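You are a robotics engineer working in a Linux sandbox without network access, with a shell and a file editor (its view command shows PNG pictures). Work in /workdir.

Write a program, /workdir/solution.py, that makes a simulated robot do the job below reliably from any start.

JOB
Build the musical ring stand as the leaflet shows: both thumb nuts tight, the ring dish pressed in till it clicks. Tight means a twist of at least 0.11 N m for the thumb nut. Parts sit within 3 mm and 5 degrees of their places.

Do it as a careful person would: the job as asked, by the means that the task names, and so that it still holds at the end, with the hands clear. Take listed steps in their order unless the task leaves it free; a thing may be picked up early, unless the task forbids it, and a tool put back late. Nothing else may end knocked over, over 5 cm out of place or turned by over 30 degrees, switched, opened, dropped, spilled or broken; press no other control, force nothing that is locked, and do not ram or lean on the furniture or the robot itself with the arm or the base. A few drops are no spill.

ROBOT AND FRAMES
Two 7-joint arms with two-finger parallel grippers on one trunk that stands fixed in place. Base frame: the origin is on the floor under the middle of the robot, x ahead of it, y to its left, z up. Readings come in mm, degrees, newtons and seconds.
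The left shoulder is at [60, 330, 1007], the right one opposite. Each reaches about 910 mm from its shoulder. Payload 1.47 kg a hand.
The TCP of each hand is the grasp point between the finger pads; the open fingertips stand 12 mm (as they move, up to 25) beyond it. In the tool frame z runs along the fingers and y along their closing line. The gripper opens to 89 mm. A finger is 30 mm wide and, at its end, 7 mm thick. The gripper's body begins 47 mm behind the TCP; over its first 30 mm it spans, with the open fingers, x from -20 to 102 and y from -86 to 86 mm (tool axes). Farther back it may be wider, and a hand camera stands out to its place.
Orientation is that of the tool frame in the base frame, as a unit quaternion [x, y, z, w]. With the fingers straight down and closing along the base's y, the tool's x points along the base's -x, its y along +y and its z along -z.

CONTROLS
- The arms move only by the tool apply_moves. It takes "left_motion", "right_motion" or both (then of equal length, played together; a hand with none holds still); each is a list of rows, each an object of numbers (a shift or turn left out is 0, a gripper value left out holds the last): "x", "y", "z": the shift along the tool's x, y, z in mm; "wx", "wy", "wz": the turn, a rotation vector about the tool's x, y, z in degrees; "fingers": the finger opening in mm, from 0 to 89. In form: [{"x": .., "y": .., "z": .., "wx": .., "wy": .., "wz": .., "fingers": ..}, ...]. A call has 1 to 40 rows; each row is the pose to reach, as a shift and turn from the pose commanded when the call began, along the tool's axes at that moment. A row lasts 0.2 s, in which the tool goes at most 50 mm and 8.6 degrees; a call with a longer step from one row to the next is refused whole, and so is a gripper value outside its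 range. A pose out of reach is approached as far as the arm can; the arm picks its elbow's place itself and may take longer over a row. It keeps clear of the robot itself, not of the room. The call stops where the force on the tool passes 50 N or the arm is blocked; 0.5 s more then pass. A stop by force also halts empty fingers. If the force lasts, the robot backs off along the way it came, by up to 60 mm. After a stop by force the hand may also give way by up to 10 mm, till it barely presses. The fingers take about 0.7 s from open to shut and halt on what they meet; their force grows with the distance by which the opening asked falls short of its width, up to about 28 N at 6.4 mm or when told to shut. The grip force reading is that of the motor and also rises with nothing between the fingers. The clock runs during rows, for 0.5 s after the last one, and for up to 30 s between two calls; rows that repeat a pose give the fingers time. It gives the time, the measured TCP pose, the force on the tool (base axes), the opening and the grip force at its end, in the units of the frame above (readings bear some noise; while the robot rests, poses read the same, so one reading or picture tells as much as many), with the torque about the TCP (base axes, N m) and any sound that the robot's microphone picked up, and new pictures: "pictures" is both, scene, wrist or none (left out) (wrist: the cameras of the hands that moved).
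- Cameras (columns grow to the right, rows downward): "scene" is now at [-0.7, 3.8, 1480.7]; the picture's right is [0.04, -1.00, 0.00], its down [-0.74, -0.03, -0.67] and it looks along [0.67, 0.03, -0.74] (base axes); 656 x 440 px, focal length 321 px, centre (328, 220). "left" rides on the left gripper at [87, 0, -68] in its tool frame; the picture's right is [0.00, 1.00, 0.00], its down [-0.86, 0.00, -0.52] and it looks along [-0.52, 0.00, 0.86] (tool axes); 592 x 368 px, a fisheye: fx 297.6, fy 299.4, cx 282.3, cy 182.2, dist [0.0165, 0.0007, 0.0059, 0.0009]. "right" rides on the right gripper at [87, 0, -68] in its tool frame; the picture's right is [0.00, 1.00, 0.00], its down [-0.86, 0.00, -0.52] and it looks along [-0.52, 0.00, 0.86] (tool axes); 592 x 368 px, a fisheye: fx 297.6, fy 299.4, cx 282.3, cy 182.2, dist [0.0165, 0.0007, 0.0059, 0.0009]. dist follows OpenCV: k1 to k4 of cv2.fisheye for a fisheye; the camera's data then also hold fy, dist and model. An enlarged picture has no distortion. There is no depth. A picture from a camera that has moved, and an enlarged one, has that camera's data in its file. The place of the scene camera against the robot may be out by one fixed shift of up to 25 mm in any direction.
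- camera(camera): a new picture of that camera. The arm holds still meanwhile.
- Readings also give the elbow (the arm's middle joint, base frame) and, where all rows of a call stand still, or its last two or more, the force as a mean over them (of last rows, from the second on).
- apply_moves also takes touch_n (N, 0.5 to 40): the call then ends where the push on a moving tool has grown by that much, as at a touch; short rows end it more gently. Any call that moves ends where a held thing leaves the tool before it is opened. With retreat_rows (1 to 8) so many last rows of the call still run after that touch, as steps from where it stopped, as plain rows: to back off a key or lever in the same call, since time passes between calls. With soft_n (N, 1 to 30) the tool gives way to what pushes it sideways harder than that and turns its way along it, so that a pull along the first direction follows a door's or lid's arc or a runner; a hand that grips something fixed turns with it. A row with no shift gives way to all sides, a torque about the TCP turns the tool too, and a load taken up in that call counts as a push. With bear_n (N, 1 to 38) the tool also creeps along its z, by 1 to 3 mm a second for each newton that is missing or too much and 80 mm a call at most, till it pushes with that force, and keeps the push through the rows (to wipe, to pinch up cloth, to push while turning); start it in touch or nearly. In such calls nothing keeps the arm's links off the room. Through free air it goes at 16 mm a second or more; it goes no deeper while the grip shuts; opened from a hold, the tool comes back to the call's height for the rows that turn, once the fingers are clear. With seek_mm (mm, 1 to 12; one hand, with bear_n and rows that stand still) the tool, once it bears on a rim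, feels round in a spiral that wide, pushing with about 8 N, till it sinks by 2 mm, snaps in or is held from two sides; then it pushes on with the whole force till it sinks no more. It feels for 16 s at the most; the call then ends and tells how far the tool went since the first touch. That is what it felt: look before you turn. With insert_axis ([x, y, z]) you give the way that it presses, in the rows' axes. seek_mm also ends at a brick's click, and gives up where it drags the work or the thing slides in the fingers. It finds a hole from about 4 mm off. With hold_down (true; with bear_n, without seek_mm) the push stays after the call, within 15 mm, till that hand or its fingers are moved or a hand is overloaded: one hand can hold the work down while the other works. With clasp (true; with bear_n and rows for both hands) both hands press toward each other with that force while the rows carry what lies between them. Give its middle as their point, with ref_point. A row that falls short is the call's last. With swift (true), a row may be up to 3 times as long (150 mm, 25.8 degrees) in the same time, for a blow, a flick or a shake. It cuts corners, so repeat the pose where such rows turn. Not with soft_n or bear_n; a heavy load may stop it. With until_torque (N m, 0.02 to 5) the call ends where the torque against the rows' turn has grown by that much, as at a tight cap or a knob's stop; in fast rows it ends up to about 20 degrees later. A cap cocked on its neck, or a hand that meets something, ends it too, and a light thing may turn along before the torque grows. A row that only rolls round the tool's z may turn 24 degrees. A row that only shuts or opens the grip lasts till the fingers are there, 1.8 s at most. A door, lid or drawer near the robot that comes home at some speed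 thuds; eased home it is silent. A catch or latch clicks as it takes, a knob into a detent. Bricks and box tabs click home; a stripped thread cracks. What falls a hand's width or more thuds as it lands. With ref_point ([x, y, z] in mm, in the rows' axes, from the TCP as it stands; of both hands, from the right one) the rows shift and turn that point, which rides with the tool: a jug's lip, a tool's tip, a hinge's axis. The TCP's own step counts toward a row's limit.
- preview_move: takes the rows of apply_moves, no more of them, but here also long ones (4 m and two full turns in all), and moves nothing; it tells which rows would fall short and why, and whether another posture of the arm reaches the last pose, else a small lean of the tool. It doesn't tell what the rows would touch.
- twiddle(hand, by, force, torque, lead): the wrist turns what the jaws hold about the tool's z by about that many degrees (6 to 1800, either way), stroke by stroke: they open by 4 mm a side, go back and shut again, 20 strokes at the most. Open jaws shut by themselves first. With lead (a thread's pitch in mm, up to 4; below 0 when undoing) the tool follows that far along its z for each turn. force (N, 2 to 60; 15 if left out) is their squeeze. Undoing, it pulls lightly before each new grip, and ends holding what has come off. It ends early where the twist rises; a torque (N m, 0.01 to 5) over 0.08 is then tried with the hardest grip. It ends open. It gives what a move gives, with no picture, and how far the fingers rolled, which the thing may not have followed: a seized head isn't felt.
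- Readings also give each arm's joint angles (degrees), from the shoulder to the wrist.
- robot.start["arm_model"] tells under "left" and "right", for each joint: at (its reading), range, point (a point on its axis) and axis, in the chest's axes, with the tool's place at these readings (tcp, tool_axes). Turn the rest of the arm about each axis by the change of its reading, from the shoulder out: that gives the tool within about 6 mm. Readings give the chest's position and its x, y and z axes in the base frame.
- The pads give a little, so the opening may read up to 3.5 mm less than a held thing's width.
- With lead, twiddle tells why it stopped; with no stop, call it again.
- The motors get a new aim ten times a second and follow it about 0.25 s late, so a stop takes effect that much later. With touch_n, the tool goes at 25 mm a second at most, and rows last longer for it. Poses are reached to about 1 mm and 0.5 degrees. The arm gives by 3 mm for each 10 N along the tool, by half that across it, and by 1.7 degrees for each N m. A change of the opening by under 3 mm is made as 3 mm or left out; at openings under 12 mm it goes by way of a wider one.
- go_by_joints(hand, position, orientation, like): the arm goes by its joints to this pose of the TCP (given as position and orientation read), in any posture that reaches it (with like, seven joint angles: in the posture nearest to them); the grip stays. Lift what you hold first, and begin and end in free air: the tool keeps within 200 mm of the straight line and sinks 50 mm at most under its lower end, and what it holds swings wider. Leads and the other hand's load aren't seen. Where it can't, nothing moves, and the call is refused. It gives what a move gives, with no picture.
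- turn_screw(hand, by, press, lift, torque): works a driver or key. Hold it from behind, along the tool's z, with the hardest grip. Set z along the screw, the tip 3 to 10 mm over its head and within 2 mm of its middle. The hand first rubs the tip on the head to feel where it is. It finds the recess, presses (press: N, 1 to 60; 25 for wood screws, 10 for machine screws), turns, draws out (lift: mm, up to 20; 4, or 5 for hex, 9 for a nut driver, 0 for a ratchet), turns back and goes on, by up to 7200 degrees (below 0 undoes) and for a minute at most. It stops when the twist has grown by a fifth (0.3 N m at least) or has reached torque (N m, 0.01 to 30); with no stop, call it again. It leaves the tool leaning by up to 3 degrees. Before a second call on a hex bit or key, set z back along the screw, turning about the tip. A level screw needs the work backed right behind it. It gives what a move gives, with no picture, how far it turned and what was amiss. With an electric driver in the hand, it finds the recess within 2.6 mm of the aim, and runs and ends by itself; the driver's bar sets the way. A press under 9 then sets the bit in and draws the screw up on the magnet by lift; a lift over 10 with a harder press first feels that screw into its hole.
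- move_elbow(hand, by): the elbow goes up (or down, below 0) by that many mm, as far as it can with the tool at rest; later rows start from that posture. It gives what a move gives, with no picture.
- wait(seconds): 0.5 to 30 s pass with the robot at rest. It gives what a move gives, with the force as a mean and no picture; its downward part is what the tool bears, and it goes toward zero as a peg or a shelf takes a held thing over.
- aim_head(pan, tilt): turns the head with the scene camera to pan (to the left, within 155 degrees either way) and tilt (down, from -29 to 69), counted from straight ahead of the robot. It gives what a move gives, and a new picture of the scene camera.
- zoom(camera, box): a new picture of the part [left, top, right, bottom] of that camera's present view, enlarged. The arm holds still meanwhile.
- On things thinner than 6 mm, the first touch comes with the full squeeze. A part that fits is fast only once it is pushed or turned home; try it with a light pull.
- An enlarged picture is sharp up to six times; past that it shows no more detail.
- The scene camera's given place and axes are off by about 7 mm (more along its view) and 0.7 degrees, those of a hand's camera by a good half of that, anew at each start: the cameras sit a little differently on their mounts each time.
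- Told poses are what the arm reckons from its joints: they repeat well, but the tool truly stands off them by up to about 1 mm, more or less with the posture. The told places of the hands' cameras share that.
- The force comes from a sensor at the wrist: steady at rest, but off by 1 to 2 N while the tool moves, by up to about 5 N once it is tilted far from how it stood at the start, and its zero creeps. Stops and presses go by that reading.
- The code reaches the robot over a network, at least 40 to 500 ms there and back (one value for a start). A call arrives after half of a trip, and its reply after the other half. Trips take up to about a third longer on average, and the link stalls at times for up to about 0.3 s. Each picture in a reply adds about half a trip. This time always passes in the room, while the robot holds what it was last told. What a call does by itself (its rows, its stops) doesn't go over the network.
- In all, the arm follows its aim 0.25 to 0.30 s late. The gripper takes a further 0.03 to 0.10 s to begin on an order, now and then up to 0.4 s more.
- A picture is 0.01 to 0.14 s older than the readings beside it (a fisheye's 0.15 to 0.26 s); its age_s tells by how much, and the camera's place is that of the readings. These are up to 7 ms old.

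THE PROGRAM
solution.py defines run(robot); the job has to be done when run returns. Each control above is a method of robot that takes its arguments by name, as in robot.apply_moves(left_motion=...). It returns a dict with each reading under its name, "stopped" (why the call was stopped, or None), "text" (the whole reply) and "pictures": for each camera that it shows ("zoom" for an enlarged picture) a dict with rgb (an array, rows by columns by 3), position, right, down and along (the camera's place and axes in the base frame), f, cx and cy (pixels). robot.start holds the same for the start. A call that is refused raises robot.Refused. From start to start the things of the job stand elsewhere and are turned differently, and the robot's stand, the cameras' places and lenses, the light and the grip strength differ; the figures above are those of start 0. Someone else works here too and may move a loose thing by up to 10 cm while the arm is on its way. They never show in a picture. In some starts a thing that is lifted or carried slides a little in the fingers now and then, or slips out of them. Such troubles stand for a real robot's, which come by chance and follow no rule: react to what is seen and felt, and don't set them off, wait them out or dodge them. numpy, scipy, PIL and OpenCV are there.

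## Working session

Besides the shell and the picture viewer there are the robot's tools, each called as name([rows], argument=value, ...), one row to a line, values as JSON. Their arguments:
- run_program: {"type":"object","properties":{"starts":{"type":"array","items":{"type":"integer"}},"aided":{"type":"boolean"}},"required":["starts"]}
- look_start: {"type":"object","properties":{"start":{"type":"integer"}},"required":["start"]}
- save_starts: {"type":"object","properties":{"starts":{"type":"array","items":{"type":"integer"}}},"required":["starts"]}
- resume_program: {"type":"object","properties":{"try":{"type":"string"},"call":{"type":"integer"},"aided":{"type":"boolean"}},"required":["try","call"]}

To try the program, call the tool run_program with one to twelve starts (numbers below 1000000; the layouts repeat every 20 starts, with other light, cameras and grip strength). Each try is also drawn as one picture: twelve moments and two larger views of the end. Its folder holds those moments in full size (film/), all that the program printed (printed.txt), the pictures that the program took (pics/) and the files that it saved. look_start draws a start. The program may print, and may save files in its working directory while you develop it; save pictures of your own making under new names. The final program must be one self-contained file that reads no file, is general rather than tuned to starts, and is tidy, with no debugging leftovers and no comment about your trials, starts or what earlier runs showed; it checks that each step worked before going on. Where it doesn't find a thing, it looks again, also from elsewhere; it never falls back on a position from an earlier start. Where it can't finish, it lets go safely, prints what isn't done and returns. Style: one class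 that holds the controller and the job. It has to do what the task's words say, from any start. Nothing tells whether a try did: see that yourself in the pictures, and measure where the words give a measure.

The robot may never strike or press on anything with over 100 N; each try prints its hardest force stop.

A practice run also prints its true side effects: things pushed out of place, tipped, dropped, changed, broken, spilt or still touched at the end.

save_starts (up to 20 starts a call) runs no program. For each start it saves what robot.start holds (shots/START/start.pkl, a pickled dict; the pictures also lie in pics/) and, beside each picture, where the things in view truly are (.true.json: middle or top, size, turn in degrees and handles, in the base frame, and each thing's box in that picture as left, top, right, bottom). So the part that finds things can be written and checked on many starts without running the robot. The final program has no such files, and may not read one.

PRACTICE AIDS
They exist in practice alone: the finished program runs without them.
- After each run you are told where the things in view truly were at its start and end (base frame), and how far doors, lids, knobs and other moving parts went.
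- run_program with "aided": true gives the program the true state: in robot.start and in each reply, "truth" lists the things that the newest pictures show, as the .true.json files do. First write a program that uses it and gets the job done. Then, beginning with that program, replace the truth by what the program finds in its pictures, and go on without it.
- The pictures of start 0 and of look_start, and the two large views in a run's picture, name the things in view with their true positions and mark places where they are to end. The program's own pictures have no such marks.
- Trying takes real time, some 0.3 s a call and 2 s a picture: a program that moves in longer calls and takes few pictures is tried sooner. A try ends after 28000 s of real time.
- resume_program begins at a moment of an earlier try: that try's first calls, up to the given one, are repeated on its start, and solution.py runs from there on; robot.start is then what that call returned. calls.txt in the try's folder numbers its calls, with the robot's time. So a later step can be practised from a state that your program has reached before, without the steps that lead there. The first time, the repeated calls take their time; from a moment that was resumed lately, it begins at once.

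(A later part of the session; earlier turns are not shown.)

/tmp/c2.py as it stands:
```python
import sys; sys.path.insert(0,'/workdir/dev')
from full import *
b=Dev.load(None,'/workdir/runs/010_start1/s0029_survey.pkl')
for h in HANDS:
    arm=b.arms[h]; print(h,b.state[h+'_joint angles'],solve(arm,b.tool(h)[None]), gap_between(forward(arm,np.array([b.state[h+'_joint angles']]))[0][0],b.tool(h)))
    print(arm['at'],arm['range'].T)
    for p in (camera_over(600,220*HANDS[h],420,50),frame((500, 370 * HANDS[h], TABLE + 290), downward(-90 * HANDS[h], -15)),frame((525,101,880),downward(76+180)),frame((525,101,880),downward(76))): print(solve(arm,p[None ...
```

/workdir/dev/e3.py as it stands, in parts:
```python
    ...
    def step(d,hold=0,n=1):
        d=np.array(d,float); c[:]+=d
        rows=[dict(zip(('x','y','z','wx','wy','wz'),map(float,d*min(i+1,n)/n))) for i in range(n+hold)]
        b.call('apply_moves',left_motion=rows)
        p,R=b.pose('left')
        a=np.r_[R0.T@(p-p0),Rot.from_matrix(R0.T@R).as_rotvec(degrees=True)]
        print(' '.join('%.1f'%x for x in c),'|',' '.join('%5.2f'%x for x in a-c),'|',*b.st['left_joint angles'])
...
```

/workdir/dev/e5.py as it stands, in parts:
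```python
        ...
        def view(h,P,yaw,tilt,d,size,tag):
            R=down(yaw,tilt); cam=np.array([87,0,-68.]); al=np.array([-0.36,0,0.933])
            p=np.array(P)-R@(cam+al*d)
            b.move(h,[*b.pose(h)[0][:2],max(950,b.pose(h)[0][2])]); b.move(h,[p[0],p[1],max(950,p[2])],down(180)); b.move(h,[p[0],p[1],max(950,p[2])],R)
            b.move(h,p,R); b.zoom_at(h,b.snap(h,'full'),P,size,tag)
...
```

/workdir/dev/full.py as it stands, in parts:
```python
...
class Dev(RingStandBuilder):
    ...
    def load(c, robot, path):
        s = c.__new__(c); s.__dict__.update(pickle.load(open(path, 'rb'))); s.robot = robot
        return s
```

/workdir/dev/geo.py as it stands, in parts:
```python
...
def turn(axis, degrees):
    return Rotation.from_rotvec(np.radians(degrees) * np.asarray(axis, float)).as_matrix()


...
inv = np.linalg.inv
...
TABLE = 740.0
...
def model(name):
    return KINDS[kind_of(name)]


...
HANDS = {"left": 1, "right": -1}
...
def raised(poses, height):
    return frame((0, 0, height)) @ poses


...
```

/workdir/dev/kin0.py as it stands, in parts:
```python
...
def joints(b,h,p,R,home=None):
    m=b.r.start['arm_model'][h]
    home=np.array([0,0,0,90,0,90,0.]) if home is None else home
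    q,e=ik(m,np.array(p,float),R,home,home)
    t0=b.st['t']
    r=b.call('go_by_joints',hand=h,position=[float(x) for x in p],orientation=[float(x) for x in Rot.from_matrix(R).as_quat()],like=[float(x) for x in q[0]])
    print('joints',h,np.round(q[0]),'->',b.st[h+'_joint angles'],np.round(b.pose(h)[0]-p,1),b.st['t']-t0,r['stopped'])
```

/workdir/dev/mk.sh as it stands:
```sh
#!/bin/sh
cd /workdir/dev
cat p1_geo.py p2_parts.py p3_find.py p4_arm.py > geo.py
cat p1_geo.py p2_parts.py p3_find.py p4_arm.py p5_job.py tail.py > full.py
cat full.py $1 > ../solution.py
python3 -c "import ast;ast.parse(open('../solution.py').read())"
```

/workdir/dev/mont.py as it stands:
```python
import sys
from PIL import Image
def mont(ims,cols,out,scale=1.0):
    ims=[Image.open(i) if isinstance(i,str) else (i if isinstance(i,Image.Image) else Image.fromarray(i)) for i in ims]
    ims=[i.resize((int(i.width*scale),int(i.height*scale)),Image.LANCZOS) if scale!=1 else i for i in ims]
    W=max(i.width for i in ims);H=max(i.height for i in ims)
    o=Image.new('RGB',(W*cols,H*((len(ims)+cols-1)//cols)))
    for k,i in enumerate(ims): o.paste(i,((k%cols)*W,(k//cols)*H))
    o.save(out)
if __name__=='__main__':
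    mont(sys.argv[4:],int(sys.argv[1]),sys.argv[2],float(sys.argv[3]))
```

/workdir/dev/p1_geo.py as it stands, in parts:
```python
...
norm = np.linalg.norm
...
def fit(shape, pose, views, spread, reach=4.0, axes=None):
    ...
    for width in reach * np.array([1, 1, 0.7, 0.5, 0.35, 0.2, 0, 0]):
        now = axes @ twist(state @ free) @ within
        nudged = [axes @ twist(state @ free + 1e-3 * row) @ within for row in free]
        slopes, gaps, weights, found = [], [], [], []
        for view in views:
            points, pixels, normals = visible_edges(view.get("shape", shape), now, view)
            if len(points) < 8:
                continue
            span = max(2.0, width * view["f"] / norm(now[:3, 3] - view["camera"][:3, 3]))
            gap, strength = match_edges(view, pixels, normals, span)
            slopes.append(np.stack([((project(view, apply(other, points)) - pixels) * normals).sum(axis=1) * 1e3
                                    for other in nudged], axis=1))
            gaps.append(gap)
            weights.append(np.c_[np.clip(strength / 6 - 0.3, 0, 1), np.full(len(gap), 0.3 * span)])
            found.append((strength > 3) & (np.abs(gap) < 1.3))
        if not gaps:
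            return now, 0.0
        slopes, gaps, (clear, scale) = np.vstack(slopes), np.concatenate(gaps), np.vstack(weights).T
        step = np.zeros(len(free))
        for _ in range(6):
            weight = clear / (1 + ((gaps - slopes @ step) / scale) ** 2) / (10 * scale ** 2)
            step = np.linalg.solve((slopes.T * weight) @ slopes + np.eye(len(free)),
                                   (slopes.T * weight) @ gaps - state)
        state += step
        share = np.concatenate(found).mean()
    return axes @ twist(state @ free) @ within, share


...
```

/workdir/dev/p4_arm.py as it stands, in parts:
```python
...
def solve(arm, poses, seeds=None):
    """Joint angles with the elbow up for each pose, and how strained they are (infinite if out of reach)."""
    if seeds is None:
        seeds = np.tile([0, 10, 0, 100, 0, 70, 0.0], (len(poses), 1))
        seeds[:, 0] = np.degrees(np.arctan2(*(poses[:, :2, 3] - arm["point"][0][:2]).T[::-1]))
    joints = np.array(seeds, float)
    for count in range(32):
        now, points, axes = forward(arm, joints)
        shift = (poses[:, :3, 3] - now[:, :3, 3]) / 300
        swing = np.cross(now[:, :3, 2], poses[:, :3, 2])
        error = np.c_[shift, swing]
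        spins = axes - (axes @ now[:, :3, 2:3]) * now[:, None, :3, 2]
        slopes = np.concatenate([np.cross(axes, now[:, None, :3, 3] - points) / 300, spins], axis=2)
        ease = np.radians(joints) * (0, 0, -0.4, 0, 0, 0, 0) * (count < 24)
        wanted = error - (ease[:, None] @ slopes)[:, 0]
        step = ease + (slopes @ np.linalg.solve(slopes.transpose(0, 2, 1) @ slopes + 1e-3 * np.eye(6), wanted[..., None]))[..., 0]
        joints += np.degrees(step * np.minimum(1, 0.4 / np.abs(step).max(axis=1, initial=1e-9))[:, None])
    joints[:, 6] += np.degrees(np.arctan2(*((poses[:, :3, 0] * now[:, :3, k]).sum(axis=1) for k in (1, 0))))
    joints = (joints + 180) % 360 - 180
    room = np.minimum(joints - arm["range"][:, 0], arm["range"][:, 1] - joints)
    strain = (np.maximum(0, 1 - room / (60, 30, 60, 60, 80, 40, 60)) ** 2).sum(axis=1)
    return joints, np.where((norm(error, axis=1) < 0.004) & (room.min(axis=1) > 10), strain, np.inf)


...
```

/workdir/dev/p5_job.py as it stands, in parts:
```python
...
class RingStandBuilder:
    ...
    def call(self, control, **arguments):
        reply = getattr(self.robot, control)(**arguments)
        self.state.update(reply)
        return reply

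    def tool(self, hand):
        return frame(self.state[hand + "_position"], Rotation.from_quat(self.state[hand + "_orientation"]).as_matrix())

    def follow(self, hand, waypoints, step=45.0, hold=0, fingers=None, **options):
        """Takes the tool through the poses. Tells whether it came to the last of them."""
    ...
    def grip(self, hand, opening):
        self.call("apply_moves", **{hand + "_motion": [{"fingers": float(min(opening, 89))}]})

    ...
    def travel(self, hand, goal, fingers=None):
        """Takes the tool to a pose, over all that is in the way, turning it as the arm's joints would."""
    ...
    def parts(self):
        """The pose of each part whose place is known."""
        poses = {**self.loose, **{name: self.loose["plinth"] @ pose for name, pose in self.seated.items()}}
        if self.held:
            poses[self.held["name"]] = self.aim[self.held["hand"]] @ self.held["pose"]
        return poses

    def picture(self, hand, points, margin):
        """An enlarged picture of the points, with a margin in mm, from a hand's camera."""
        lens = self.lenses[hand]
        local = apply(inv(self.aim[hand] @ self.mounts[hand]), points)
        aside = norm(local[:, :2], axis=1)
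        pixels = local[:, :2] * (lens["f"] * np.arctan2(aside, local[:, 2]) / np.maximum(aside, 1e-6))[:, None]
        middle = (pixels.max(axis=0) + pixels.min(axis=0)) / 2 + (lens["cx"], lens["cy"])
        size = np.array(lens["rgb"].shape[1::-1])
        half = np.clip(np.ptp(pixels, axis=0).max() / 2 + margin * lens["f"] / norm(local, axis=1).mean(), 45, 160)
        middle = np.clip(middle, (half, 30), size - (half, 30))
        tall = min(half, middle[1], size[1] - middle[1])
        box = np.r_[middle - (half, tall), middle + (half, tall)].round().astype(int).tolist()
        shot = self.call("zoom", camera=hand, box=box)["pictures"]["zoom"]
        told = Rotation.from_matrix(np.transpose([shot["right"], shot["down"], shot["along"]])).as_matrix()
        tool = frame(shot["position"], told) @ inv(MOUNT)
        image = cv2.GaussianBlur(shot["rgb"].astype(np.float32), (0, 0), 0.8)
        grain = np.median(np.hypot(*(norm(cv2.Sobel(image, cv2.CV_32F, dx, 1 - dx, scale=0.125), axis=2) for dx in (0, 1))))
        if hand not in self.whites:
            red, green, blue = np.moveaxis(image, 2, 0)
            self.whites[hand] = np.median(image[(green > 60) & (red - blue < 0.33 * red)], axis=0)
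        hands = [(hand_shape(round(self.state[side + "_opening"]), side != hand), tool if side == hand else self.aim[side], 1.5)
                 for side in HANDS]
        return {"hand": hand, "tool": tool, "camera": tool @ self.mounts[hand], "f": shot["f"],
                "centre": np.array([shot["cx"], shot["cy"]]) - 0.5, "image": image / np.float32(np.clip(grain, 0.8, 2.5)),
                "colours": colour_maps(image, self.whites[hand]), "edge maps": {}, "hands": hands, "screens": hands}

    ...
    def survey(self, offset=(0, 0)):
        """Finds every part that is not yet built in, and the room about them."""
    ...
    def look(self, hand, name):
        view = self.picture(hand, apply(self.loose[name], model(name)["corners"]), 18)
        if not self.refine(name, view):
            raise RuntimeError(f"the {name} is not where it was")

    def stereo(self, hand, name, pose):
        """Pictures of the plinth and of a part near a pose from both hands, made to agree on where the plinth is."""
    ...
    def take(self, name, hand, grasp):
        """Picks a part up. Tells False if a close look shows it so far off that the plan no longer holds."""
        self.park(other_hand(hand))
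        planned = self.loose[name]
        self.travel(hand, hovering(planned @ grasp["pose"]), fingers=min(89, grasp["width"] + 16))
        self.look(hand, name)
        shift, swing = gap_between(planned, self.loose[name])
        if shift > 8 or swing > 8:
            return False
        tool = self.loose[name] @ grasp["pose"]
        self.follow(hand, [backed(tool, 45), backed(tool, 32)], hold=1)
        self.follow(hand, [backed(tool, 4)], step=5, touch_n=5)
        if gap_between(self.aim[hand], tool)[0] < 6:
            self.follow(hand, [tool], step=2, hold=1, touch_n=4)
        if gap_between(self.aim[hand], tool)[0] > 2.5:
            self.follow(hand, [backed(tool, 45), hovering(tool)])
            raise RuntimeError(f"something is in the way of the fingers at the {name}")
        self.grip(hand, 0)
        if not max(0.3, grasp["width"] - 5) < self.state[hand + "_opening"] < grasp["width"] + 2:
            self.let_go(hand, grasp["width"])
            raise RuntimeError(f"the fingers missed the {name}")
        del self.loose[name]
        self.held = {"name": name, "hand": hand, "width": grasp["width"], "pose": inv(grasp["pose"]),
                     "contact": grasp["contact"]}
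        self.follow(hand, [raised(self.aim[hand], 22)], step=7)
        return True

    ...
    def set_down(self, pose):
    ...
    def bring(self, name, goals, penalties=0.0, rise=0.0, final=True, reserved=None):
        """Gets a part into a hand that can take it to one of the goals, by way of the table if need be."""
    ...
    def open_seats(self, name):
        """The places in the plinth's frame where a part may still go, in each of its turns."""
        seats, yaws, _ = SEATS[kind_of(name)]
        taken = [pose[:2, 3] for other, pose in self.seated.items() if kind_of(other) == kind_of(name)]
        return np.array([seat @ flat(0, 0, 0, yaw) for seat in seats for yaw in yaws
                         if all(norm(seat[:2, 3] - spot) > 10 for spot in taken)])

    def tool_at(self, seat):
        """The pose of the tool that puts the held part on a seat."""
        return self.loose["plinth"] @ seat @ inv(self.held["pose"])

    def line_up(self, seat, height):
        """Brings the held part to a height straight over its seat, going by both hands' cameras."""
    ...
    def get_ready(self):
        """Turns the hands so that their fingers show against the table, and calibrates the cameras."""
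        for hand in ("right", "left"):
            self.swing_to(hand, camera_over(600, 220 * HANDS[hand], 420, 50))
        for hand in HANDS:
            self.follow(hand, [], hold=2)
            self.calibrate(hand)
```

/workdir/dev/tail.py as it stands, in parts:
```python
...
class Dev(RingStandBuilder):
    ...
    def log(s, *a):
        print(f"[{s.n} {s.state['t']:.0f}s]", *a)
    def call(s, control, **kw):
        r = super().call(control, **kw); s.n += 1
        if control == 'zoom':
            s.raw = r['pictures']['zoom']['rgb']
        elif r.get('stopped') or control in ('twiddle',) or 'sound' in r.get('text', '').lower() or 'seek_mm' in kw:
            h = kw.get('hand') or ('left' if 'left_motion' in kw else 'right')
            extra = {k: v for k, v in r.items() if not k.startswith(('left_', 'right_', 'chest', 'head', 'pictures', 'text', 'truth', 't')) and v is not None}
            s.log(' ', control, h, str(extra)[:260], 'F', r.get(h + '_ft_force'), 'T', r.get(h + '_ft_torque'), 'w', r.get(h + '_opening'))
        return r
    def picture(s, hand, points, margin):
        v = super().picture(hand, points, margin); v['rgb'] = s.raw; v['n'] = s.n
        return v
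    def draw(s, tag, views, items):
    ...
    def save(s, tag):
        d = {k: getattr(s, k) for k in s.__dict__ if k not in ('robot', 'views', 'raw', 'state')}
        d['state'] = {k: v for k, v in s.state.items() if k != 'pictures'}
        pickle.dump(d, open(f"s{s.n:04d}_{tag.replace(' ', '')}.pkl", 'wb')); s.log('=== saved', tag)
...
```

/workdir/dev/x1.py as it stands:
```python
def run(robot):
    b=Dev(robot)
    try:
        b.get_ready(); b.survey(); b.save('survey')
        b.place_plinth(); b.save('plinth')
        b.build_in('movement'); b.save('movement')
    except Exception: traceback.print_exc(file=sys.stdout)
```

```bash
cd /workdir/dev && python3 - <<'E'
s=open('p4_arm.py').read()
s=s.replace("""        seeds[:, 0] = np.degrees(np.arctan2(*(poses[:, :2, 3] - arm["point"][0][:2]).T[::-1]))""","""        seeds[:, 0] = np.degrees(np.arctan2(*(poses[:, :2, 3] - arm["point"][0][:2]).T[::-1])) * arm["axis"][0][2]""")
s=s.replace("""    joints[:, 6] += np.degrees(np.arctan2(*((poses[:, :3, 0] * now[:, :3, k]).sum(axis=1) for k in (1, 0))))
""","""    roll = np.arctan2(*((poses[:, :3, 0] * now[:, :3, k]).sum(axis=1) for k in (1, 0)))
    joints[:, 6] += np.degrees(roll) * (arm["axis"][6] @ arm["tool"][:3, 2])
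""")
open('p4_arm.py','w').write(s)
E
sh mk.sh x1.py; python3 /tmp/c2.py; python3 -c "
import pickle
d=pickle.load(open('/workdir/runs/010_start1/s0029_survey.pkl','rb'))
for h in ('left','right'): print(d['arms'][h]['axis'].round(2), d['arms'][h]['tool'].round(2))"
```

```text
left [-29.5, -5.2, 16.0, 112.5, 16.6, 76.8, 71.9] (array([[-12.74,  -5.05,  -0.02, 112.61,  15.17,  76.33,  73.13]]), array([0.])) (np.float64(0.25305712923990253), np.float64(0.11048186821666263))
[84.73, -44.13, -47.68, 123.38, -30.97, 89.8, -133.38] [[-175. -116. -175.   -3. -175.  -95. -175.]
 [ 175.  118.  175.  181.  175.  178.  175.]]
(array([[  8.47, -10.93,   0.18, 135.43, -48.69,   8.78,  53.97]]), array([0.06]))
(array([[-12.68,  -5.06,  -0.02, 112.62,  15.07,  76.28,  73.21]]), array([0.]))
(array([[ 26.22,  14.67,  -0.  , 113.45,   0.  ,  51.89, 102.21]]), array([0.]))
(array([[ 26.22,  14.67,  -0.  , 113.45,   0.  ,  51.89, -77.79]]), array([0.]))
right [9.8, -13.8, -14.0, 114.9, -1.3, 50.5, -4.2] (array([[ -6.03, -13.45,  -0.01, 115.02,   3.82,  50.5 ,  -7.74]]), array([0.])) (np.float64(0.5690876149907147), np.float64(0.1427467335847043))
[-47.18, -15.58, 13.48, 113.43, 3.62, 81.76, 145.27] [[-175. -116. -175.   -3. -175.  -95. -175.]
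 [ 175.  118.  175.  181.  175.  178.  175.]]
(array([[  8.44, -10.95,   0.18, 135.46, -48.75,   8.76,  54.  ]]), array([0.06]))
(array([[-12.68,  -5.09,  -0.02, 112.65,  15.06,  76.28,  73.22]]), array([0.]))
(array([[ 42.83,  36.62,  -0.  ,  79.98,  -0.01,  63.39, -33.17]]), array([0.]))
(array([[ 42.83,  36.62,  -0.  ,  79.98,  -0.01,  63.39, 146.83]]), array([0.28]))
[[ 0.    0.   -1.  ]
 [ 1.    0.09  0.  ]
 [ 0.06 -0.69 -0.72]
 [ 0.62  0.59 -0.51]
 [-0.69  0.73  0.  ]
 [ 0.73  0.69 -0.  ]
 [ 0.    0.    1.  ]] [[-1.0000e+00 -0.0000e+00 -0.0000e+00  3.9900e+02]
 [-0.0000e+00  1.0000e+00 -0.0000e+00  2.3460e+02]
 [ 0.0000e+00 -0.0000e+00 -1.0000e+00  1.0604e+03]
 [ 0.0000e+00  0.0000e+00  0.0000e+00  1.0000e+00]]
[[ 0.    0.    1.  ]
 [ 0.73  0.68  0.  ]
 [-0.18  0.2   0.96]
 [ 0.56  0.83 -0.06]
 [ 0.81 -0.56 -0.14]
 [ 0.57  0.82 -0.  ]
 [-0.    0.   -1.  ]] [[-1.0000e+00 -0.0000e+00 -0.0000e+00  4.0200e+02]
 [-0.0000e+00  1.0000e+00  0.0000e+00 -5.3850e+02]
 [ 0.0000e+00  0.0000e+00 -1.0000e+00  1.0836e+03]
 [ 0.0000e+00  0.0000e+00  0.0000e+00  1.0000e+00]]
```

run_program(starts=[1])

```text
start 1: the program ran to its end; ended at 124 s after 55 calls; force stops 0; side effects: none; picture: runs/011_start1/film.png
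truly, at the start (base frame, mm): wooden plinth middle [524.0, 102.0, 757.0], turned 166.0 degrees; music movement middle [488.0, -180.0, 749.0], turned -155.0 degrees; pillar middle [645.0, -36.0, 803.0], turned -93.0 degrees; pillar middle [643.0, -82.0, 803.0], turned -93.0 degrees; pillar middle [640.0, -128.0, 803.0], turned -93.0 degrees; pillar middle [638.0, -174.0, 803.0], turned -93.0 degrees; long pane middle [454.0, 373.0, 774.0], turned -87.0 degrees; long pane middle [498.0, 375.0, 774.0], turned -87.0 degrees; short pane middle [480.0, 287.0, 774.0], turned 3.0 degrees; short pane middle [482.0, 247.0, 774.0], turned 3.0 degrees; wooden cover middle [704.0, 373.0, 751.0], turned -21.0 degrees; thumb nut middle [493.0, -12.0, 750.0], turned 32.0 degrees; thumb nut middle [538.0, -99.0, 750.0], turned -77.0 degrees; ring dish middle [717.0, 58.0, 773.0], turned -74.0 degrees; pane holder middle [478.0, 329.0, 749.0], turned -87.0 degrees
truly, at the end (base frame, mm): wooden plinth middle [472.0, 79.0, 757.0], turned -179.0 degrees; music movement middle [516.0, -272.0, 749.0], turned -144.0 degrees; pillar middle [645.0, -36.0, 803.0], turned -93.0 degrees; pillar middle [643.0, -82.0, 803.0], turned -93.0 degrees; pillar middle [640.0, -128.0, 803.0], turned -93.0 degrees; pillar middle [638.0, -174.0, 803.0], turned -93.0 degrees; long pane middle [454.0, 373.0, 774.0], turned -87.0 degrees; long pane middle [498.0, 375.0, 774.0], turned -87.0 degrees; short pane middle [480.0, 287.0, 774.0], turned 3.0 degrees; short pane middle [482.0, 247.0, 774.0], turned 3.0 degrees; wooden cover middle [704.0, 373.0, 751.0], turned -21.0 degrees; thumb nut middle [493.0, -12.0, 750.0], turned 32.0 degrees; thumb nut middle [538.0, -99.0, 750.0], turned -77.0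 degrees; ring dish middle [717.0, 58.0, 773.0], turned -74.0 degrees; pillar holder middle [639.0, -146.0, 757.0], turned -93.0 degrees; pane holder middle [478.0, 329.0, 749.0], turned -87.0 degrees
[9 12s] cal left 0.72 [ 1.72  0.04 -1.7   0.59  0.37  0.16]
[16 17s] cal right 0.77 [-0.79  3.17  6.12  0.13  0.06  0.14]
[27 44s] survey [ 364. -316.] {'plinth': [525.0, 102.0], 'cover': [705.0, 373.0], 'pane holder': [479.0, 329.0], 'pillar holder': [640.0, -147.0], 'movement': [488.0, -180.0], 'nut 1': [541.0, -112.0], 'nut 2': [504.0, -5.0], 'dish': [679.0, 89.0]}
[27 44s] === saved survey
[27 44s] route plinth left pick [ 525.  102.  779. -104.    0.] place [472.  78. 779. -89.   0.] w 79 True 0.3s
[31 81s]   look plinth True 0.82 [1.39 0.07]
[35 88s]   grip 78.5 27.6 [-1.1, 0.5, -0.1]
[39 94s]   apply_moves left {'stopped': "stopped in row 6 (left hand): the force on the tool changed by as much as was asked; the commanded pose now lies on the row's line, as far along as the tool got", "left joints allow a turn about the tool's z of": [160.0, -270.0], 'stopped in row 6 F [0.1, 0.0, -2.4] T [-0.01, 0.0, 0.0] w 78.5
[39 94s]   lower -0.7 [0.1, 0.0, -2.4]
[43 98s]   look plinth True 0.77 [1.49 0.16]
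[43 98s] === saved plinth
[43 98s] route movement right pick [ 488. -180.  765.   25.    0.] place [472.  78. 785.   1.   0.] w 42 True 0.2s
[48 114s]   look movement True 0.75 [0.74 0.05]
[52 120s]   grip 0.0 19.6 [-0.2, -0.2, 0.5]
Traceback (most recent call last):
  File "solution.py", line 1276, in run
    b.build_in('movement'); b.save('movement')
    ~~~~~~~~~~^^^^^^^^^^^^
  File "solution.py", line 1150, in build_in
    seat = inv(plinth) @ self.bring(name, plinth @ seats, rise=entry + 25)
                         ~~~~~~~~~~^^^^^^^^^^^^^^^^^^^^^^^^^^^^^^^^^^^^^^^
  File "solution.py", line 1085, in bring
    if self.take(name, hand, grasp):
       ~~~~~~~~~^^^^^^^^^^^^^^^^^^^
  File "solution.py", line 1049, in take
    raise RuntimeError(f"the fingers missed the {name}")
RuntimeError: the fingers missed the movement
```

```bash
cd /workdir/runs/011_start1 && ls *.jpg && python3 ../../dev/mont.py 3 /tmp/m.png 0.8 o0031* o0043* o0048*
```

```text
o0027_survey.jpg
o0031_lookplinth.jpg
o0043_lookplinth.jpg
o0048_lookmovement.jpg
```

View /tmp/m.png

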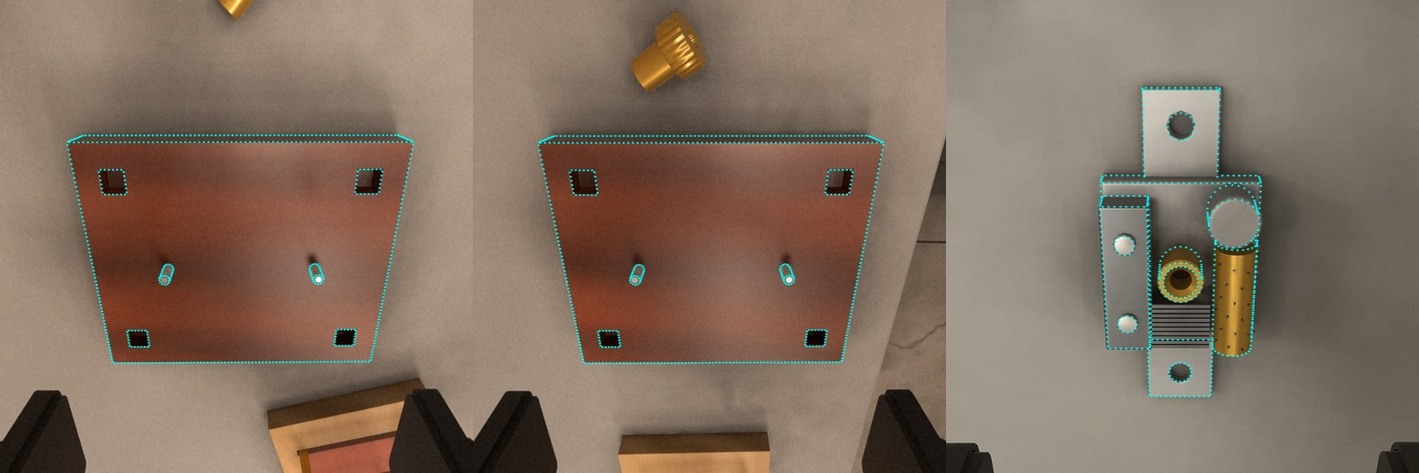

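```bash
cd /workdir/dev && python3 - <<'E'
s=open('p5_job.py').read()
s=s.replace('''        del self.loose[name]
        self.held = {"name": name, "hand": hand, "width": grasp["width"], "pose": inv(grasp["pose"]),
                     "contact": grasp["contact"]}''','''        self.held = {"name": name, "hand": hand, "width": grasp["width"], "pose": inv(grasp["pose"]),
                     "contact": grasp["contact"], "origin": self.loose.pop(name)}''')
s+='''
    def free_hands(self):
        """Puts back what is held, and lifts both hands off the work."""
        if self.held:
            self.set_down(self.held["origin"])
        for hand in HANDS:
            self.follow(hand, [raised(self.aim[hand], max(0, TABLE + 200 - self.aim[hand][2, 3]))])

    def persist(self, step, *arguments):
        """Does a step. After a mishap it looks over the table anew, each time from elsewhere, and tries again."""
        for attempt in range(7):
            try:
                if attempt:
                    self.free_hands()
                if attempt or not self.loose:
                    self.survey(turn(Z, 140 * attempt) @ (40 * min(attempt, 1), 0, 0))
                return step(*arguments)
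            except (RuntimeError, self.robot.Refused) as mishap:
                print(f"Trouble: {mishap}.")
        raise RuntimeError("too many mishaps")
'''
open('p5_job.py','w').write(s)
s=open('tail.py').read()
s=s.replace("""            extra = {k: v for k, v in r.items() if not k.startswith(('left_', 'right_', 'chest', 'head', 'pictures', 'text', 'truth', 't')) and v is not None}
            s.log(' ', control, h, str(extra)[:260],""","""            extra = {k: (v[:70] if k == 'stopped' else v) for k, v in r.items() if not k.startswith(('left', 'right', 'chest', 'head', 'pictures', 'text', 'truth', 'stopped in')) and k != 't' and v is not None}
            if 'changed by as much' in str(r.get('stopped')) and len(extra) == 1: return r
            s.log(' ', control, h, str(extra)[:400],""")
open('tail.py','w').write(s)
open('x1.py','w').write('''def run(robot):
    b=Dev(robot)
    try:
        b.get_ready(); b.persist(b.place_plinth); b.save('plinth')
        b.persist(b.build_in,'movement'); b.save('movement')
        name='nut 1'; seats=b.open_seats(name); plinth=b.loose['plinth']
        seat=inv(plinth)@b.persist(lambda: b.bring(name,plinth@seats,rise=25))
        hand=b.held['hand']
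        b.travel(hand,raised(b.tool_at(seat),20)); b.line_up(seat,4); b.seat=seat; b.save('nutover')
    except Exception: traceback.print_exc(file=sys.stdout)
''')
E
sh mk.sh x1.py
```

```text
(no output)
```

run_program(starts=[1])

```text
start 1: the program ran to its end; ended at 525 s after 179 calls; force stops 0; side effects: mb nut1 is still touched; picture: runs/012_start1/film.png
truly, at the start (base frame, mm): wooden plinth middle [524.0, 102.0, 757.0], turned 166.0 degrees; music movement middle [488.0, -180.0, 749.0], turned -155.0 degrees; pillar middle [645.0, -36.0, 803.0], turned -93.0 degrees; pillar middle [643.0, -82.0, 803.0], turned -93.0 degrees; pillar middle [640.0, -128.0, 803.0], turned -93.0 degrees; pillar middle [638.0, -174.0, 803.0], turned -93.0 degrees; long pane middle [454.0, 373.0, 774.0], turned -87.0 degrees; long pane middle [498.0, 375.0, 774.0], turned -87.0 degrees; short pane middle [480.0, 287.0, 774.0], turned 3.0 degrees; short pane middle [482.0, 247.0, 774.0], turned 3.0 degrees; wooden cover middle [704.0, 373.0, 751.0], turned -21.0 degrees; thumb nut middle [493.0, -12.0, 750.0], turned 32.0 degrees; thumb nut middle [538.0, -99.0, 750.0], turned -77.0 degrees; ring dish middle [717.0, 58.0, 773.0], turned -74.0 degrees; pane holder middle [478.0, 329.0, 749.0], turned -87.0 degrees
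truly, at the end (base frame, mm): wooden plinth middle [472.0, 79.0, 757.0], turned -179.0 degrees; music movement middle [472.0, 79.0, 770.0], turned -179.0 degrees; pillar middle [645.0, -36.0, 803.0], turned -93.0 degrees; pillar middle [643.0, -82.0, 803.0], turned -93.0 degrees; pillar middle [640.0, -128.0, 803.0], turned -93.0 degrees; pillar middle [638.0, -174.0, 803.0], turned -93.0 degrees; long pane middle [454.0, 373.0, 774.0], turned -87.0 degrees; long pane middle [498.0, 375.0, 774.0], turned -87.0 degrees; short pane middle [480.0, 287.0, 774.0], turned 3.0 degrees; short pane middle [482.0, 247.0, 774.0], turned 3.0 degrees; wooden cover middle [704.0, 373.0, 751.0], turned -21.0 degrees; thumb nut middle [493.0, -12.0, 750.0], turned 32.0 degrees; thumb nut middle [509.0, 79.0, 791.0], turned 76.0 degrees; ring dish middle [717.0, 58.0, 773.0], turned -74.0 degrees; pane holder middle [478.0, 329.0, 749.0], turned -87.0 degrees; pillar holder middle [639.0, -146.0, 757.0], turned -93.0 degrees
200s] route nut 1 left pick [536. -90. 770. 102. -18.] place [ 635.  167.  767. -120.   60.] w 21.1 False 7.3s
[91 219s]   look nut 1 True 0.07 [1.01 0.39]
[95 226s]   grip 21.3 27.7 [0.1, 0.0, -0.1]
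[101 243s]   lower 0.1 [-0.3, -0.3, 0.6]
[105 247s]   look nut 1 True 0.12 [0.75 0.08]
[105 247s] route nut 1 left pick [625. 152. 784. -90.   0.] place [509.  80. 818.  31.   0.] w 21.1 True 1.1s
[107 253s]   look nut 1 False 0.11 [0. 0.]
Trouble: the nut 1 is not where it was.
[118 278s] survey [ 364. -316.] {'plinth': [473.0, 78.0], 'cover': [705.0, 373.0], 'pane holder': [479.0, 329.0], 'pillar holder': [640.0, -147.0], 'nut 1': [626.0, 152.0], 'nut 2': [504.0, -5.0], 'dish': [679.0, 89.0]}
[118 278s] route nut 1 left pick [626. 152. 785. -90.   0.] place [509.  80. 818. -89.   0.] w 21.1 True 1.0s
[122 319s]   look nut 1 False 0.13 [0. 0.]
Trouble: the nut 1 is not where it was.
[133 344s] survey [ 364. -316.] {'plinth': [473.0, 79.0], 'cover': [705.0, 373.0], 'pane holder': [479.0, 329.0], 'pillar holder': [640.0, -146.0], 'nut 1': [626.0, 152.0], 'nut 2': [504.0, -4.0], 'dish': [679.0, 89.0]}
[133 344s] route nut 1 left pick [626. 152. 785. -90.   0.] place [509.  80. 818. -89.   0.] w 21.1 True 1.0s
[137 381s]   look nut 1 False 0.11 [0. 0.]
Trouble: the nut 1 is not where it was.
[148 407s] survey [ 364. -316.] {'plinth': [473.0, 78.0], 'cover': [705.0, 373.0], 'pane holder': [479.0, 329.0], 'pillar holder': [640.0, -146.0], 'nut 1': [626.0, 152.0], 'nut 2': [504.0, -5.0], 'dish': [679.0, 90.0]}
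[148 407s] route nut 1 left pick [626. 152. 785. -90.   0.] place [509.  80. 818. -89.   0.] w 21.1 True 1.1s
[152 448s]   look nut 1 False 0.12 [0. 0.]
Trouble: the nut 1 is not where it was.
[164 473s] survey [ 364. -316.] {'plinth': [472.0, 79.0], 'cover': [705.0, 373.0], 'pane holder': [479.0, 329.0], 'pillar holder': [640.0, -146.0], 'nut 1': [626.0, 152.0], 'nut 2': [504.0, -5.0], 'dish': [679.0, 89.0]}
[164 473s] route nut 1 left pick [626. 152. 785.  30.   0.] place [509.  80. 818.  31.   0.] w 21.1 True 1.1s
[167 510s]   look nut 1 True 0.11 [0.81 0.28]
[171 517s]   grip 21.3 27.8 [-0.1, -0.4, 0.3]
[175 521s]   gauge nut 1 share 0.63 plinth 0.83 [-0.55 -1.16  0.01  0.1 ] inhand [-0.37 -0.02  0.3  -0.52 -0.44  0.22] aim-cam [-0.5  -0.57  0.71  0.1  -0.08  0.41]
[178 523s]   gauge nut 1 share 0.71 plinth 0.83 [-0.35 -1.46 -0.02  0.13] inhand [-0.21 -0.1   0.1  -0.11  0.27 -0.3 ] aim-cam [-0.26  0.4   0.28 -0.05  0.08  0.07]
[179 525s] === saved nutover
```

```bash
cd /workdir/runs/012_start1 && sed -n 12,32p printed.txt | cut -c1-220; ls *.jpg *.pkl | tr '\n' ' '; python3 ../../dev/mont.py 4 /tmp/m.png 0.6 o0091* o0105* o0107* o0122* ; python3 ../../dev/mont.py 1 /tmp/m2.png 0.8 o0178*  $(ls o00*gaugemov* | tail -1)
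```

```text
[52 118s]   grip 42.0 27.8 [-0.4, -0.3, 0.4]
[54 120s]   apply_moves right {'stopped': 'stopped in row 1 (right hand): the held thing left the tool; the comma'} F [-0.2, 0.0, 0.3] T [0.0, -0.03, -0.01] w 0.0
Trouble: the movement slipped out of the fingers.
[67 150s] survey [ 364. -316.] {'plinth': [473.0, 79.0], 'cover': [705.0, 373.0], 'pane holder': [479.0, 329.0], 'pillar holder': [640.0, -146.0], 'movement': [489.0, -181.0], 'nut 1': [541.0, -112.0], 'nut 2': [504.0, -
[67 150s] route movement right pick [ 489. -181.  765.   25.    0.] place [473.  79. 786.   1.   0.] w 42 True 0.2s
[69 177s]   look movement True 0.76 [0.85 0.08]
[73 183s]   grip 42.0 28.1 [0.0, -0.1, 0.6]
[77 188s]   gauge movement share 0.62 plinth 0.94 [ 0.42 -0.2   1.67 -0.04] inhand [ 0.47  0.01  4.37 -0.16 -0.48 -0.15] aim-cam [-0.41  0.07 -0.16  0.05  0.33 -0.17]
[80 190s]   gauge movement share 0.65 plinth 0.96 [ 0.82  0.    1.87 -0.02] inhand [ 0.09 -0.01  0.04 -0.11 -0.08  0.04] aim-cam [-0.38  0.23  0.17 -0.12 -0.13 -0.28]
[83 196s]   lower 0.7 [-0.2, 0.0, 0.9]
[88 200s]   inspect movement 0.72 [-0.32 -0.2   0.79 -0.33 -0.03 -0.4 ]
[88 200s] === saved movement
[88 200s] route nut 1 left pick [536. -90. 770. 102. -18.] place [ 635.  167.  767. -120.   60.] w 21.1 False 7.3s
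[91 219s]   look nut 1 True 0.07 [1.01 0.39]
[95 226s]   grip 21.3 27.7 [0.1, 0.0, -0.1]
[101 243s]   lower 0.1 [-0.3, -0.3, 0.6]
[105 247s]   look nut 1 True 0.12 [0.75 0.08]
[105 247s] route nut 1 left pick [625. 152. 784. -90.   0.] place [509.  80. 818.  31.   0.] w 21.1 True 1.1s
[107 253s]   look nut 1 False 0.11 [0. 0.]
Trouble: the nut 1 is not where it was.
[118 278s] survey [ 364. -316.] {'plinth': [473.0, 78.0], 'cover': [705.0, 373.0], 'pane holder': [479.0, 329.0], 'pillar holder': [640.0, -147.0], 'nut 1': [626.0, 152.0], 'nut 2': [504.0, -5.0], 'dish': [679.0, 89.0]}
o0027_survey.jpg o0031_lookplinth.jpg o0043_lookplinth.jpg o0048_lookmovement.jpg o0067_survey.jpg o0069_lookmovement.jpg o0077_gaugemovement.jpg o0080_gaugemovement.jpg o0088_inspectmovement.jpg o0091_looknut1.jpg o0105_looknut1.jpg o0107_looknut1.jpg o0118_survey.jpg o0122_looknut1.jpg o0133_survey.jpg o0137_looknut1.jpg o0148_survey.jpg o0152_looknut1.jpg o0164_survey.jpg o0167_looknut1.jpg o0175_gaugenut1.jpg o0178_gaugenut1.jpg s0043_plinth.pkl s0088_movement.pkl s0179_nutover.pkl 
```

View /tmp/m.png

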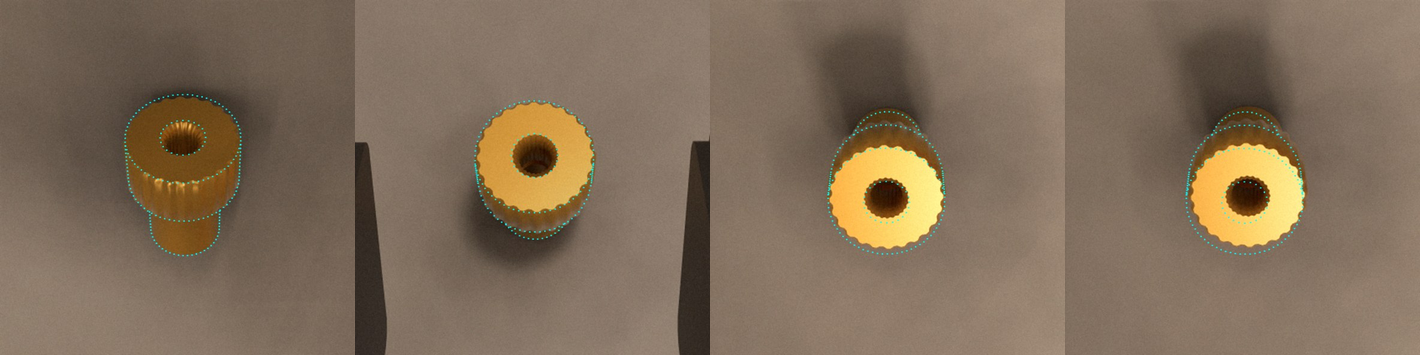

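View /tmp/m2.png

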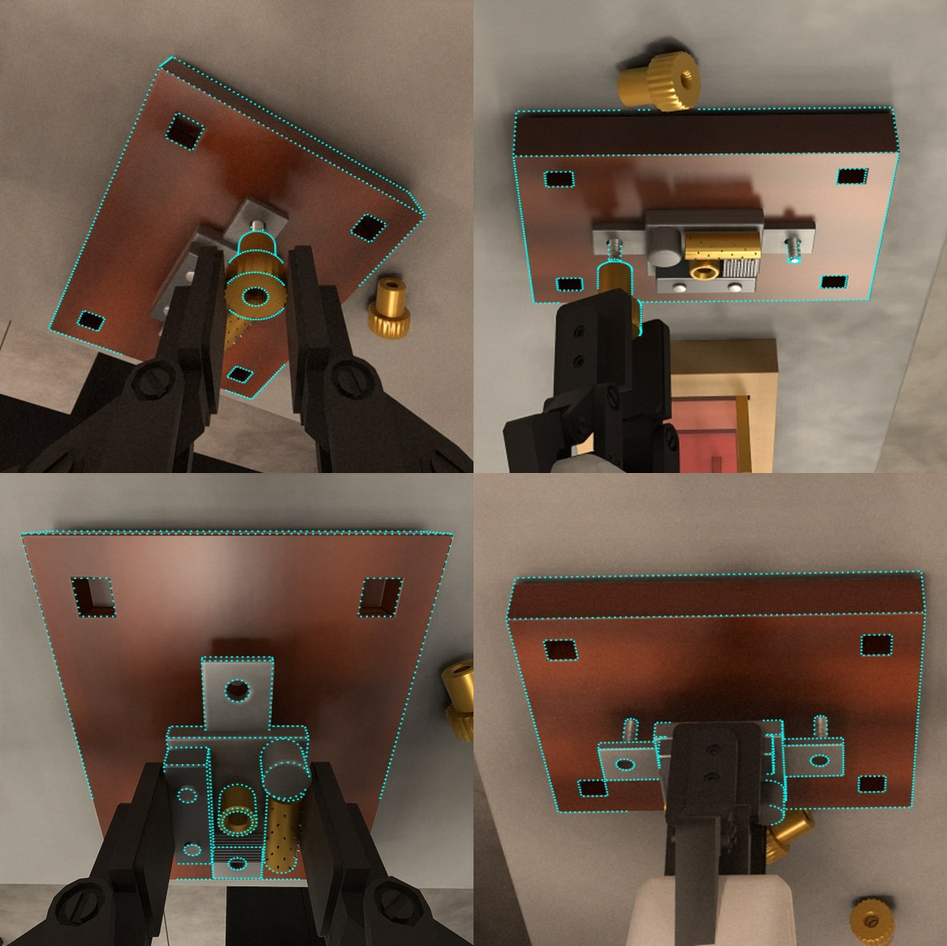

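```bash
cd /workdir/dev && python3 - <<'E'
s=open('p1_geo.py').read()
s=s.replace("""            span = max(2.0, width * view["f"] / norm(now[:3, 3] - view["camera"][:3, 3]))
""","""            scale = view["f"] / norm(now[:3, 3] - view["camera"][:3, 3])
            span = max(2.0, max(width, 0.6) * scale)
""")
s=s.replace("(np.abs(gap) < 1.3))","(np.abs(gap) < max(1.3, 0.4 * scale)))")
s=s.replace("(clear, scale) = np.vstack(slopes)","(clear, noise) = np.vstack(slopes)").replace("clear / (1 + ((gaps - slopes @ step) / scale) ** 2) / (10 * scale ** 2)","clear / (1 + ((gaps - slopes @ step) / noise) ** 2) / (10 * noise ** 2)")
open('p1_geo.py','w').write(s)
s=open('p5_job.py').read()
s=s.replace("""        half = np.clip(np.ptp(pixels, axis=0).max() / 2 + margin * lens["f"] / norm(local, axis=1).mean(), 45, 160)
""","""        scale = lens["f"] / norm(local, axis=1).mean()
        half = np.clip(max(np.ptp(pixels, axis=0).max() / 2 + margin * scale, least * scale / 2), 45, 160)
""")
s=s.replace('''    def picture(self, hand, points, margin):
        """An enlarged picture of the points, with a margin in mm, from a hand's camera."""''','''    def picture(self, hand, points, margin, least=0.0):
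        """An enlarged picture of the points from a hand's camera, with a margin and a least width in mm."""''')
s=s.replace("""model(name)["corners"]), 18)""","""model(name)["corners"]), 18, 160)""")
open('p5_job.py','w').write(s)
s=open('tail.py').read()
s=s.replace("""    def picture(s, hand, points, margin):
        v = super().picture(hand, points, margin)""","""    def picture(s, *a):
        v = super().picture(*a)""")
open('tail.py','w').write(s)
open('x2.py','w').write('''def run(robot):
    b=Dev.load(robot,'/workdir/runs/012_start1/s0179_nutover.pkl'); h=b.held['hand']
    def rep(t):
        g=b.tool_at(b.seat); b.log(t,'dz %.2f'%(b.tool(h)[2,3]-g[2,3]),(b.tool(h)[:2,3]-g[:2,3]),'F',b.state[h+'_ft_force'],'T',b.state[h+'_ft_torque'],'w',b.state[h+'_opening'],'J7',b.state[h+'_joint angles'][6])
    try:
        rep('start')
        b.follow(h,[raised(b.tool_at(b.seat),-9)],step=1,touch_n=3,hold=1); rep('touch')
        for k in range(5):
            r=b.call('apply_moves',**{h+'_motion':[{'wz':15.0*(i+1)} for i in range(12)]+[{'wz':180.}]*3},bear_n=4); rep('turned')
            if k==0: print(r['text'][:600])
            b.call('wait',seconds=0.5); rep('rest')
            b.grip(h,29); b.call('apply_moves',**{h+'_motion':[{'wz':-20.0*(i+1)} for i in range(9)]+[{'wz':-180.}]*2}); rep(' back')
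            b.grip(h,0)
        b.aim[h]=b.tool(h); b.views=b.stereo(h,'nut 1',b.parts()['nut 1']); b.draw('x',b.views,[])
    except Exception: traceback.print_exc(file=sys.stdout)
''')
E
sh mk.sh x2.py
```

```text
(no output)
```

resume_program(try="012_start1", call=179)

```text
start 1: the program ran to its end; ended at 579 s after 28 calls; force stops 0; side effects: none; picture: runs/013_start1/film.png
truly, at the start (base frame, mm): wooden plinth middle [524.0, 102.0, 757.0], turned 166.0 degrees; music movement middle [488.0, -180.0, 749.0], turned -155.0 degrees; pillar middle [645.0, -36.0, 803.0], turned -93.0 degrees; pillar middle [643.0, -82.0, 803.0], turned -93.0 degrees; pillar middle [640.0, -128.0, 803.0], turned -93.0 degrees; pillar middle [638.0, -174.0, 803.0], turned -93.0 degrees; long pane middle [454.0, 373.0, 774.0], turned -87.0 degrees; long pane middle [498.0, 375.0, 774.0], turned -87.0 degrees; short pane middle [480.0, 287.0, 774.0], turned 3.0 degrees; short pane middle [482.0, 247.0, 774.0], turned 3.0 degrees; wooden cover middle [704.0, 373.0, 751.0], turned -21.0 degrees; thumb nut middle [493.0, -12.0, 750.0], turned 32.0 degrees; thumb nut middle [538.0, -99.0, 750.0], turned -77.0 degrees; ring dish middle [717.0, 58.0, 773.0], turned -74.0 degrees; pane holder middle [478.0, 329.0, 749.0], turned -87.0 degrees
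truly, at the end (base frame, mm): wooden plinth middle [503.0, 76.0, 757.0], turned -176.0 degrees; music movement middle [503.0, 76.0, 770.0], turned -176.0 degrees; pillar middle [645.0, -36.0, 803.0], turned -93.0 degrees; pillar middle [643.0, -82.0, 803.0], turned -93.0 degrees; pillar middle [640.0, -128.0, 803.0], turned -93.0 degrees; pillar middle [638.0, -174.0, 803.0], turned -93.0 degrees; long pane middle [454.0, 373.0, 774.0], turned -87.0 degrees; long pane middle [498.0, 375.0, 774.0], turned -87.0 degrees; short pane middle [480.0, 287.0, 774.0], turned 3.0 degrees; short pane middle [482.0, 247.0, 774.0], turned 3.0 degrees; wooden cover middle [704.0, 373.0, 751.0], turned -21.0 degrees; thumb nut middle [493.0, -12.0, 750.0], turned 32.0 degrees; thumb nut middle [540.0, 78.0, 781.0], turned -90.0 degrees; ring dish middle [717.0, 58.0, 773.0], turned -74.0 degrees; pane holder middle [478.0, 329.0, 749.0], turned -87.0 degrees; pillar holder middle [639.0, -146.0, 757.0], turned -93.0 degrees
, 1244.9]
right_position: [499.7, -370.2, 1030.0]
right_orientation: [0.702, -0.7, -0.094, -0.093]
right_ft_force: [-0.3, -0.4, 0.9]
right_mean force: [-0.32, -0.32, 0.77]
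right_ft_torque: [0.0, -0.07, -0.01]
right_opening: 88.7
right_finger_force: 0.1
right_joint an
[182 533s] rest dz -3.82 [-0.99 -0.31] F [-3.0, -1.1, 4.4] T [-0.03, 0.01, 0.01] w 21.3 J7 -99.8
[184 537s]  back dz -5.52 [0.41 0.89] F [0.0, -0.5, 0.0] T [0.07, 0.01, 0.0] w 29.3 J7 65.5
[185 538s]   grip 21.3 28.1 [0.1, -0.8, 0.1]
[186 542s] turned dz -6.42 [-1.29 -0.31] F [-2.9, -0.7, 4.4] T [0.06, 0.06, 0.01] w 21.3 J7 -101.1
[187 543s] rest dz -6.42 [-1.29 -0.31] F [-2.8, -0.8, 4.3] T [0.06, 0.07, 0.01] w 21.3 J7 -101.1
[189 547s]  back dz -8.02 [0.21 0.59] F [0.1, -0.3, 0.1] T [0.04, 0.01, 0.01] w 29.3 J7 65.0
[190 548s]   grip 21.3 27.6 [0.3, -0.7, 0.3]
[191 552s] turned dz -8.52 [-1.19 -0.41] F [-2.4, -1.3, 4.5] T [0.03, 0.08, 0.01] w 21.3 J7 -102.3
[192 553s] rest dz -8.52 [-1.09 -0.41] F [-2.3, -1.3, 4.5] T [0.03, 0.08, 0.01] w 21.3 J7 -102.3
[194 558s]  back dz -9.92 [-0.19  0.69] F [0.2, -0.3, 0.1] T [0.03, 0.03, 0.01] w 29.3 J7 64.1
[195 558s]   grip 21.3 28.0 [0.4, -0.5, 0.2]
[196 562s] turned dz -10.52 [-0.79 -0.21] F [-1.6, -1.7, 2.6] T [0.02, 0.07, 0.01] w 21.3 J7 -103.0
[197 563s] rest dz -10.52 [-0.79 -0.21] F [-1.7, -1.6, 2.7] T [0.03, 0.06, 0.01] w 21.3 J7 -103.0
[199 567s]  back dz -11.92 [-0.19  0.69] F [0.2, -0.4, 0.0] T [0.05, 0.03, 0.0] w 29.3 J7 63.5
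[200 568s]   grip 21.3 28.3 [0.0, -0.5, 0.3]
[201 572s] turned dz -12.62 [-0.39 -0.01] F [-1.2, 0.4, 2.7] T [0.01, 0.0, -0.01] w 21.3 J7 -103.3
[202 573s] rest dz -12.62 [-0.39 -0.01] F [-1.1, 0.3, 2.8] T [0.03, 0.01, -0.01] w 21.3 J7 -103.3
[204 577s]  back dz -12.92 [-0.39 -0.41] F [-3.3, -1.8, 3.3] T [-0.03, 0.04, -0.04] w 29.3 J7 62.5
[205 578s]   grip 0.0 21.6 [0.1, -0.4, 0.0]
[207 578s]   look plinth False 0.05 [0. 0.]
Traceback (most recent call last):
  File "solution.py", line 1306, in run
    b.aim[h]=b.tool(h); b.views=b.stereo(h,'nut 1',b.parts()['nut 1']); b.draw('x',b.views,[])
                                ~~~~~~~~^^^^^^^^^^^^^^^^^^^^^^^^^^^^^^
  File "solution.py", line 1241, in stereo
    s.views = super().stereo(hand, name, pose); s.pshare = LAST['fit'][3]; s.pdiff = untwist(inv(LAST['fit'][4]) @ LAST['fit'][1])
              ~~~~~~~~~~~~~~^^^^^^^^^^^^^^^^^^
  File "solution.py", line 938, in stereo
    raise RuntimeError("the plinth is not where it was")
RuntimeError: the plinth is not where it was
```

```bash
cd /workdir/runs/013_start1 && grep -n "^\[" printed.txt | head -5 | cut -c1-200; python3 ../../dev/mont.py 2 /tmp/m.png 0.8 pics/*zoom.png
```

```text
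1:[179 525s] start dz 3.98 [-0.19  0.29] F [-0.1, -0.3, 0.0] T [0.04, -0.01, 0.0] w 21.3 J7 66.6
2:[180 528s] touch dz -3.52 [0.01 0.29] F [0.0, -0.1, 0.4] T [0.05, 0.04, 0.01] w 21.3 J7 66.8
3:[181 532s] turned dz -3.82 [-0.99 -0.31] F [-3.0, -1.2, 4.3] T [-0.03, 0.0, 0.01] w 21.3 J7 -99.8
22:[182 533s] rest dz -3.82 [-0.99 -0.31] F [-3.0, -1.1, 4.4] T [-0.03, 0.01, 0.01] w 21.3 J7 -99.8
23:[184 537s]  back dz -5.52 [0.41 0.89] F [0.0, -0.5, 0.0] T [0.07, 0.01, 0.0] w 29.3 J7 65.5
```

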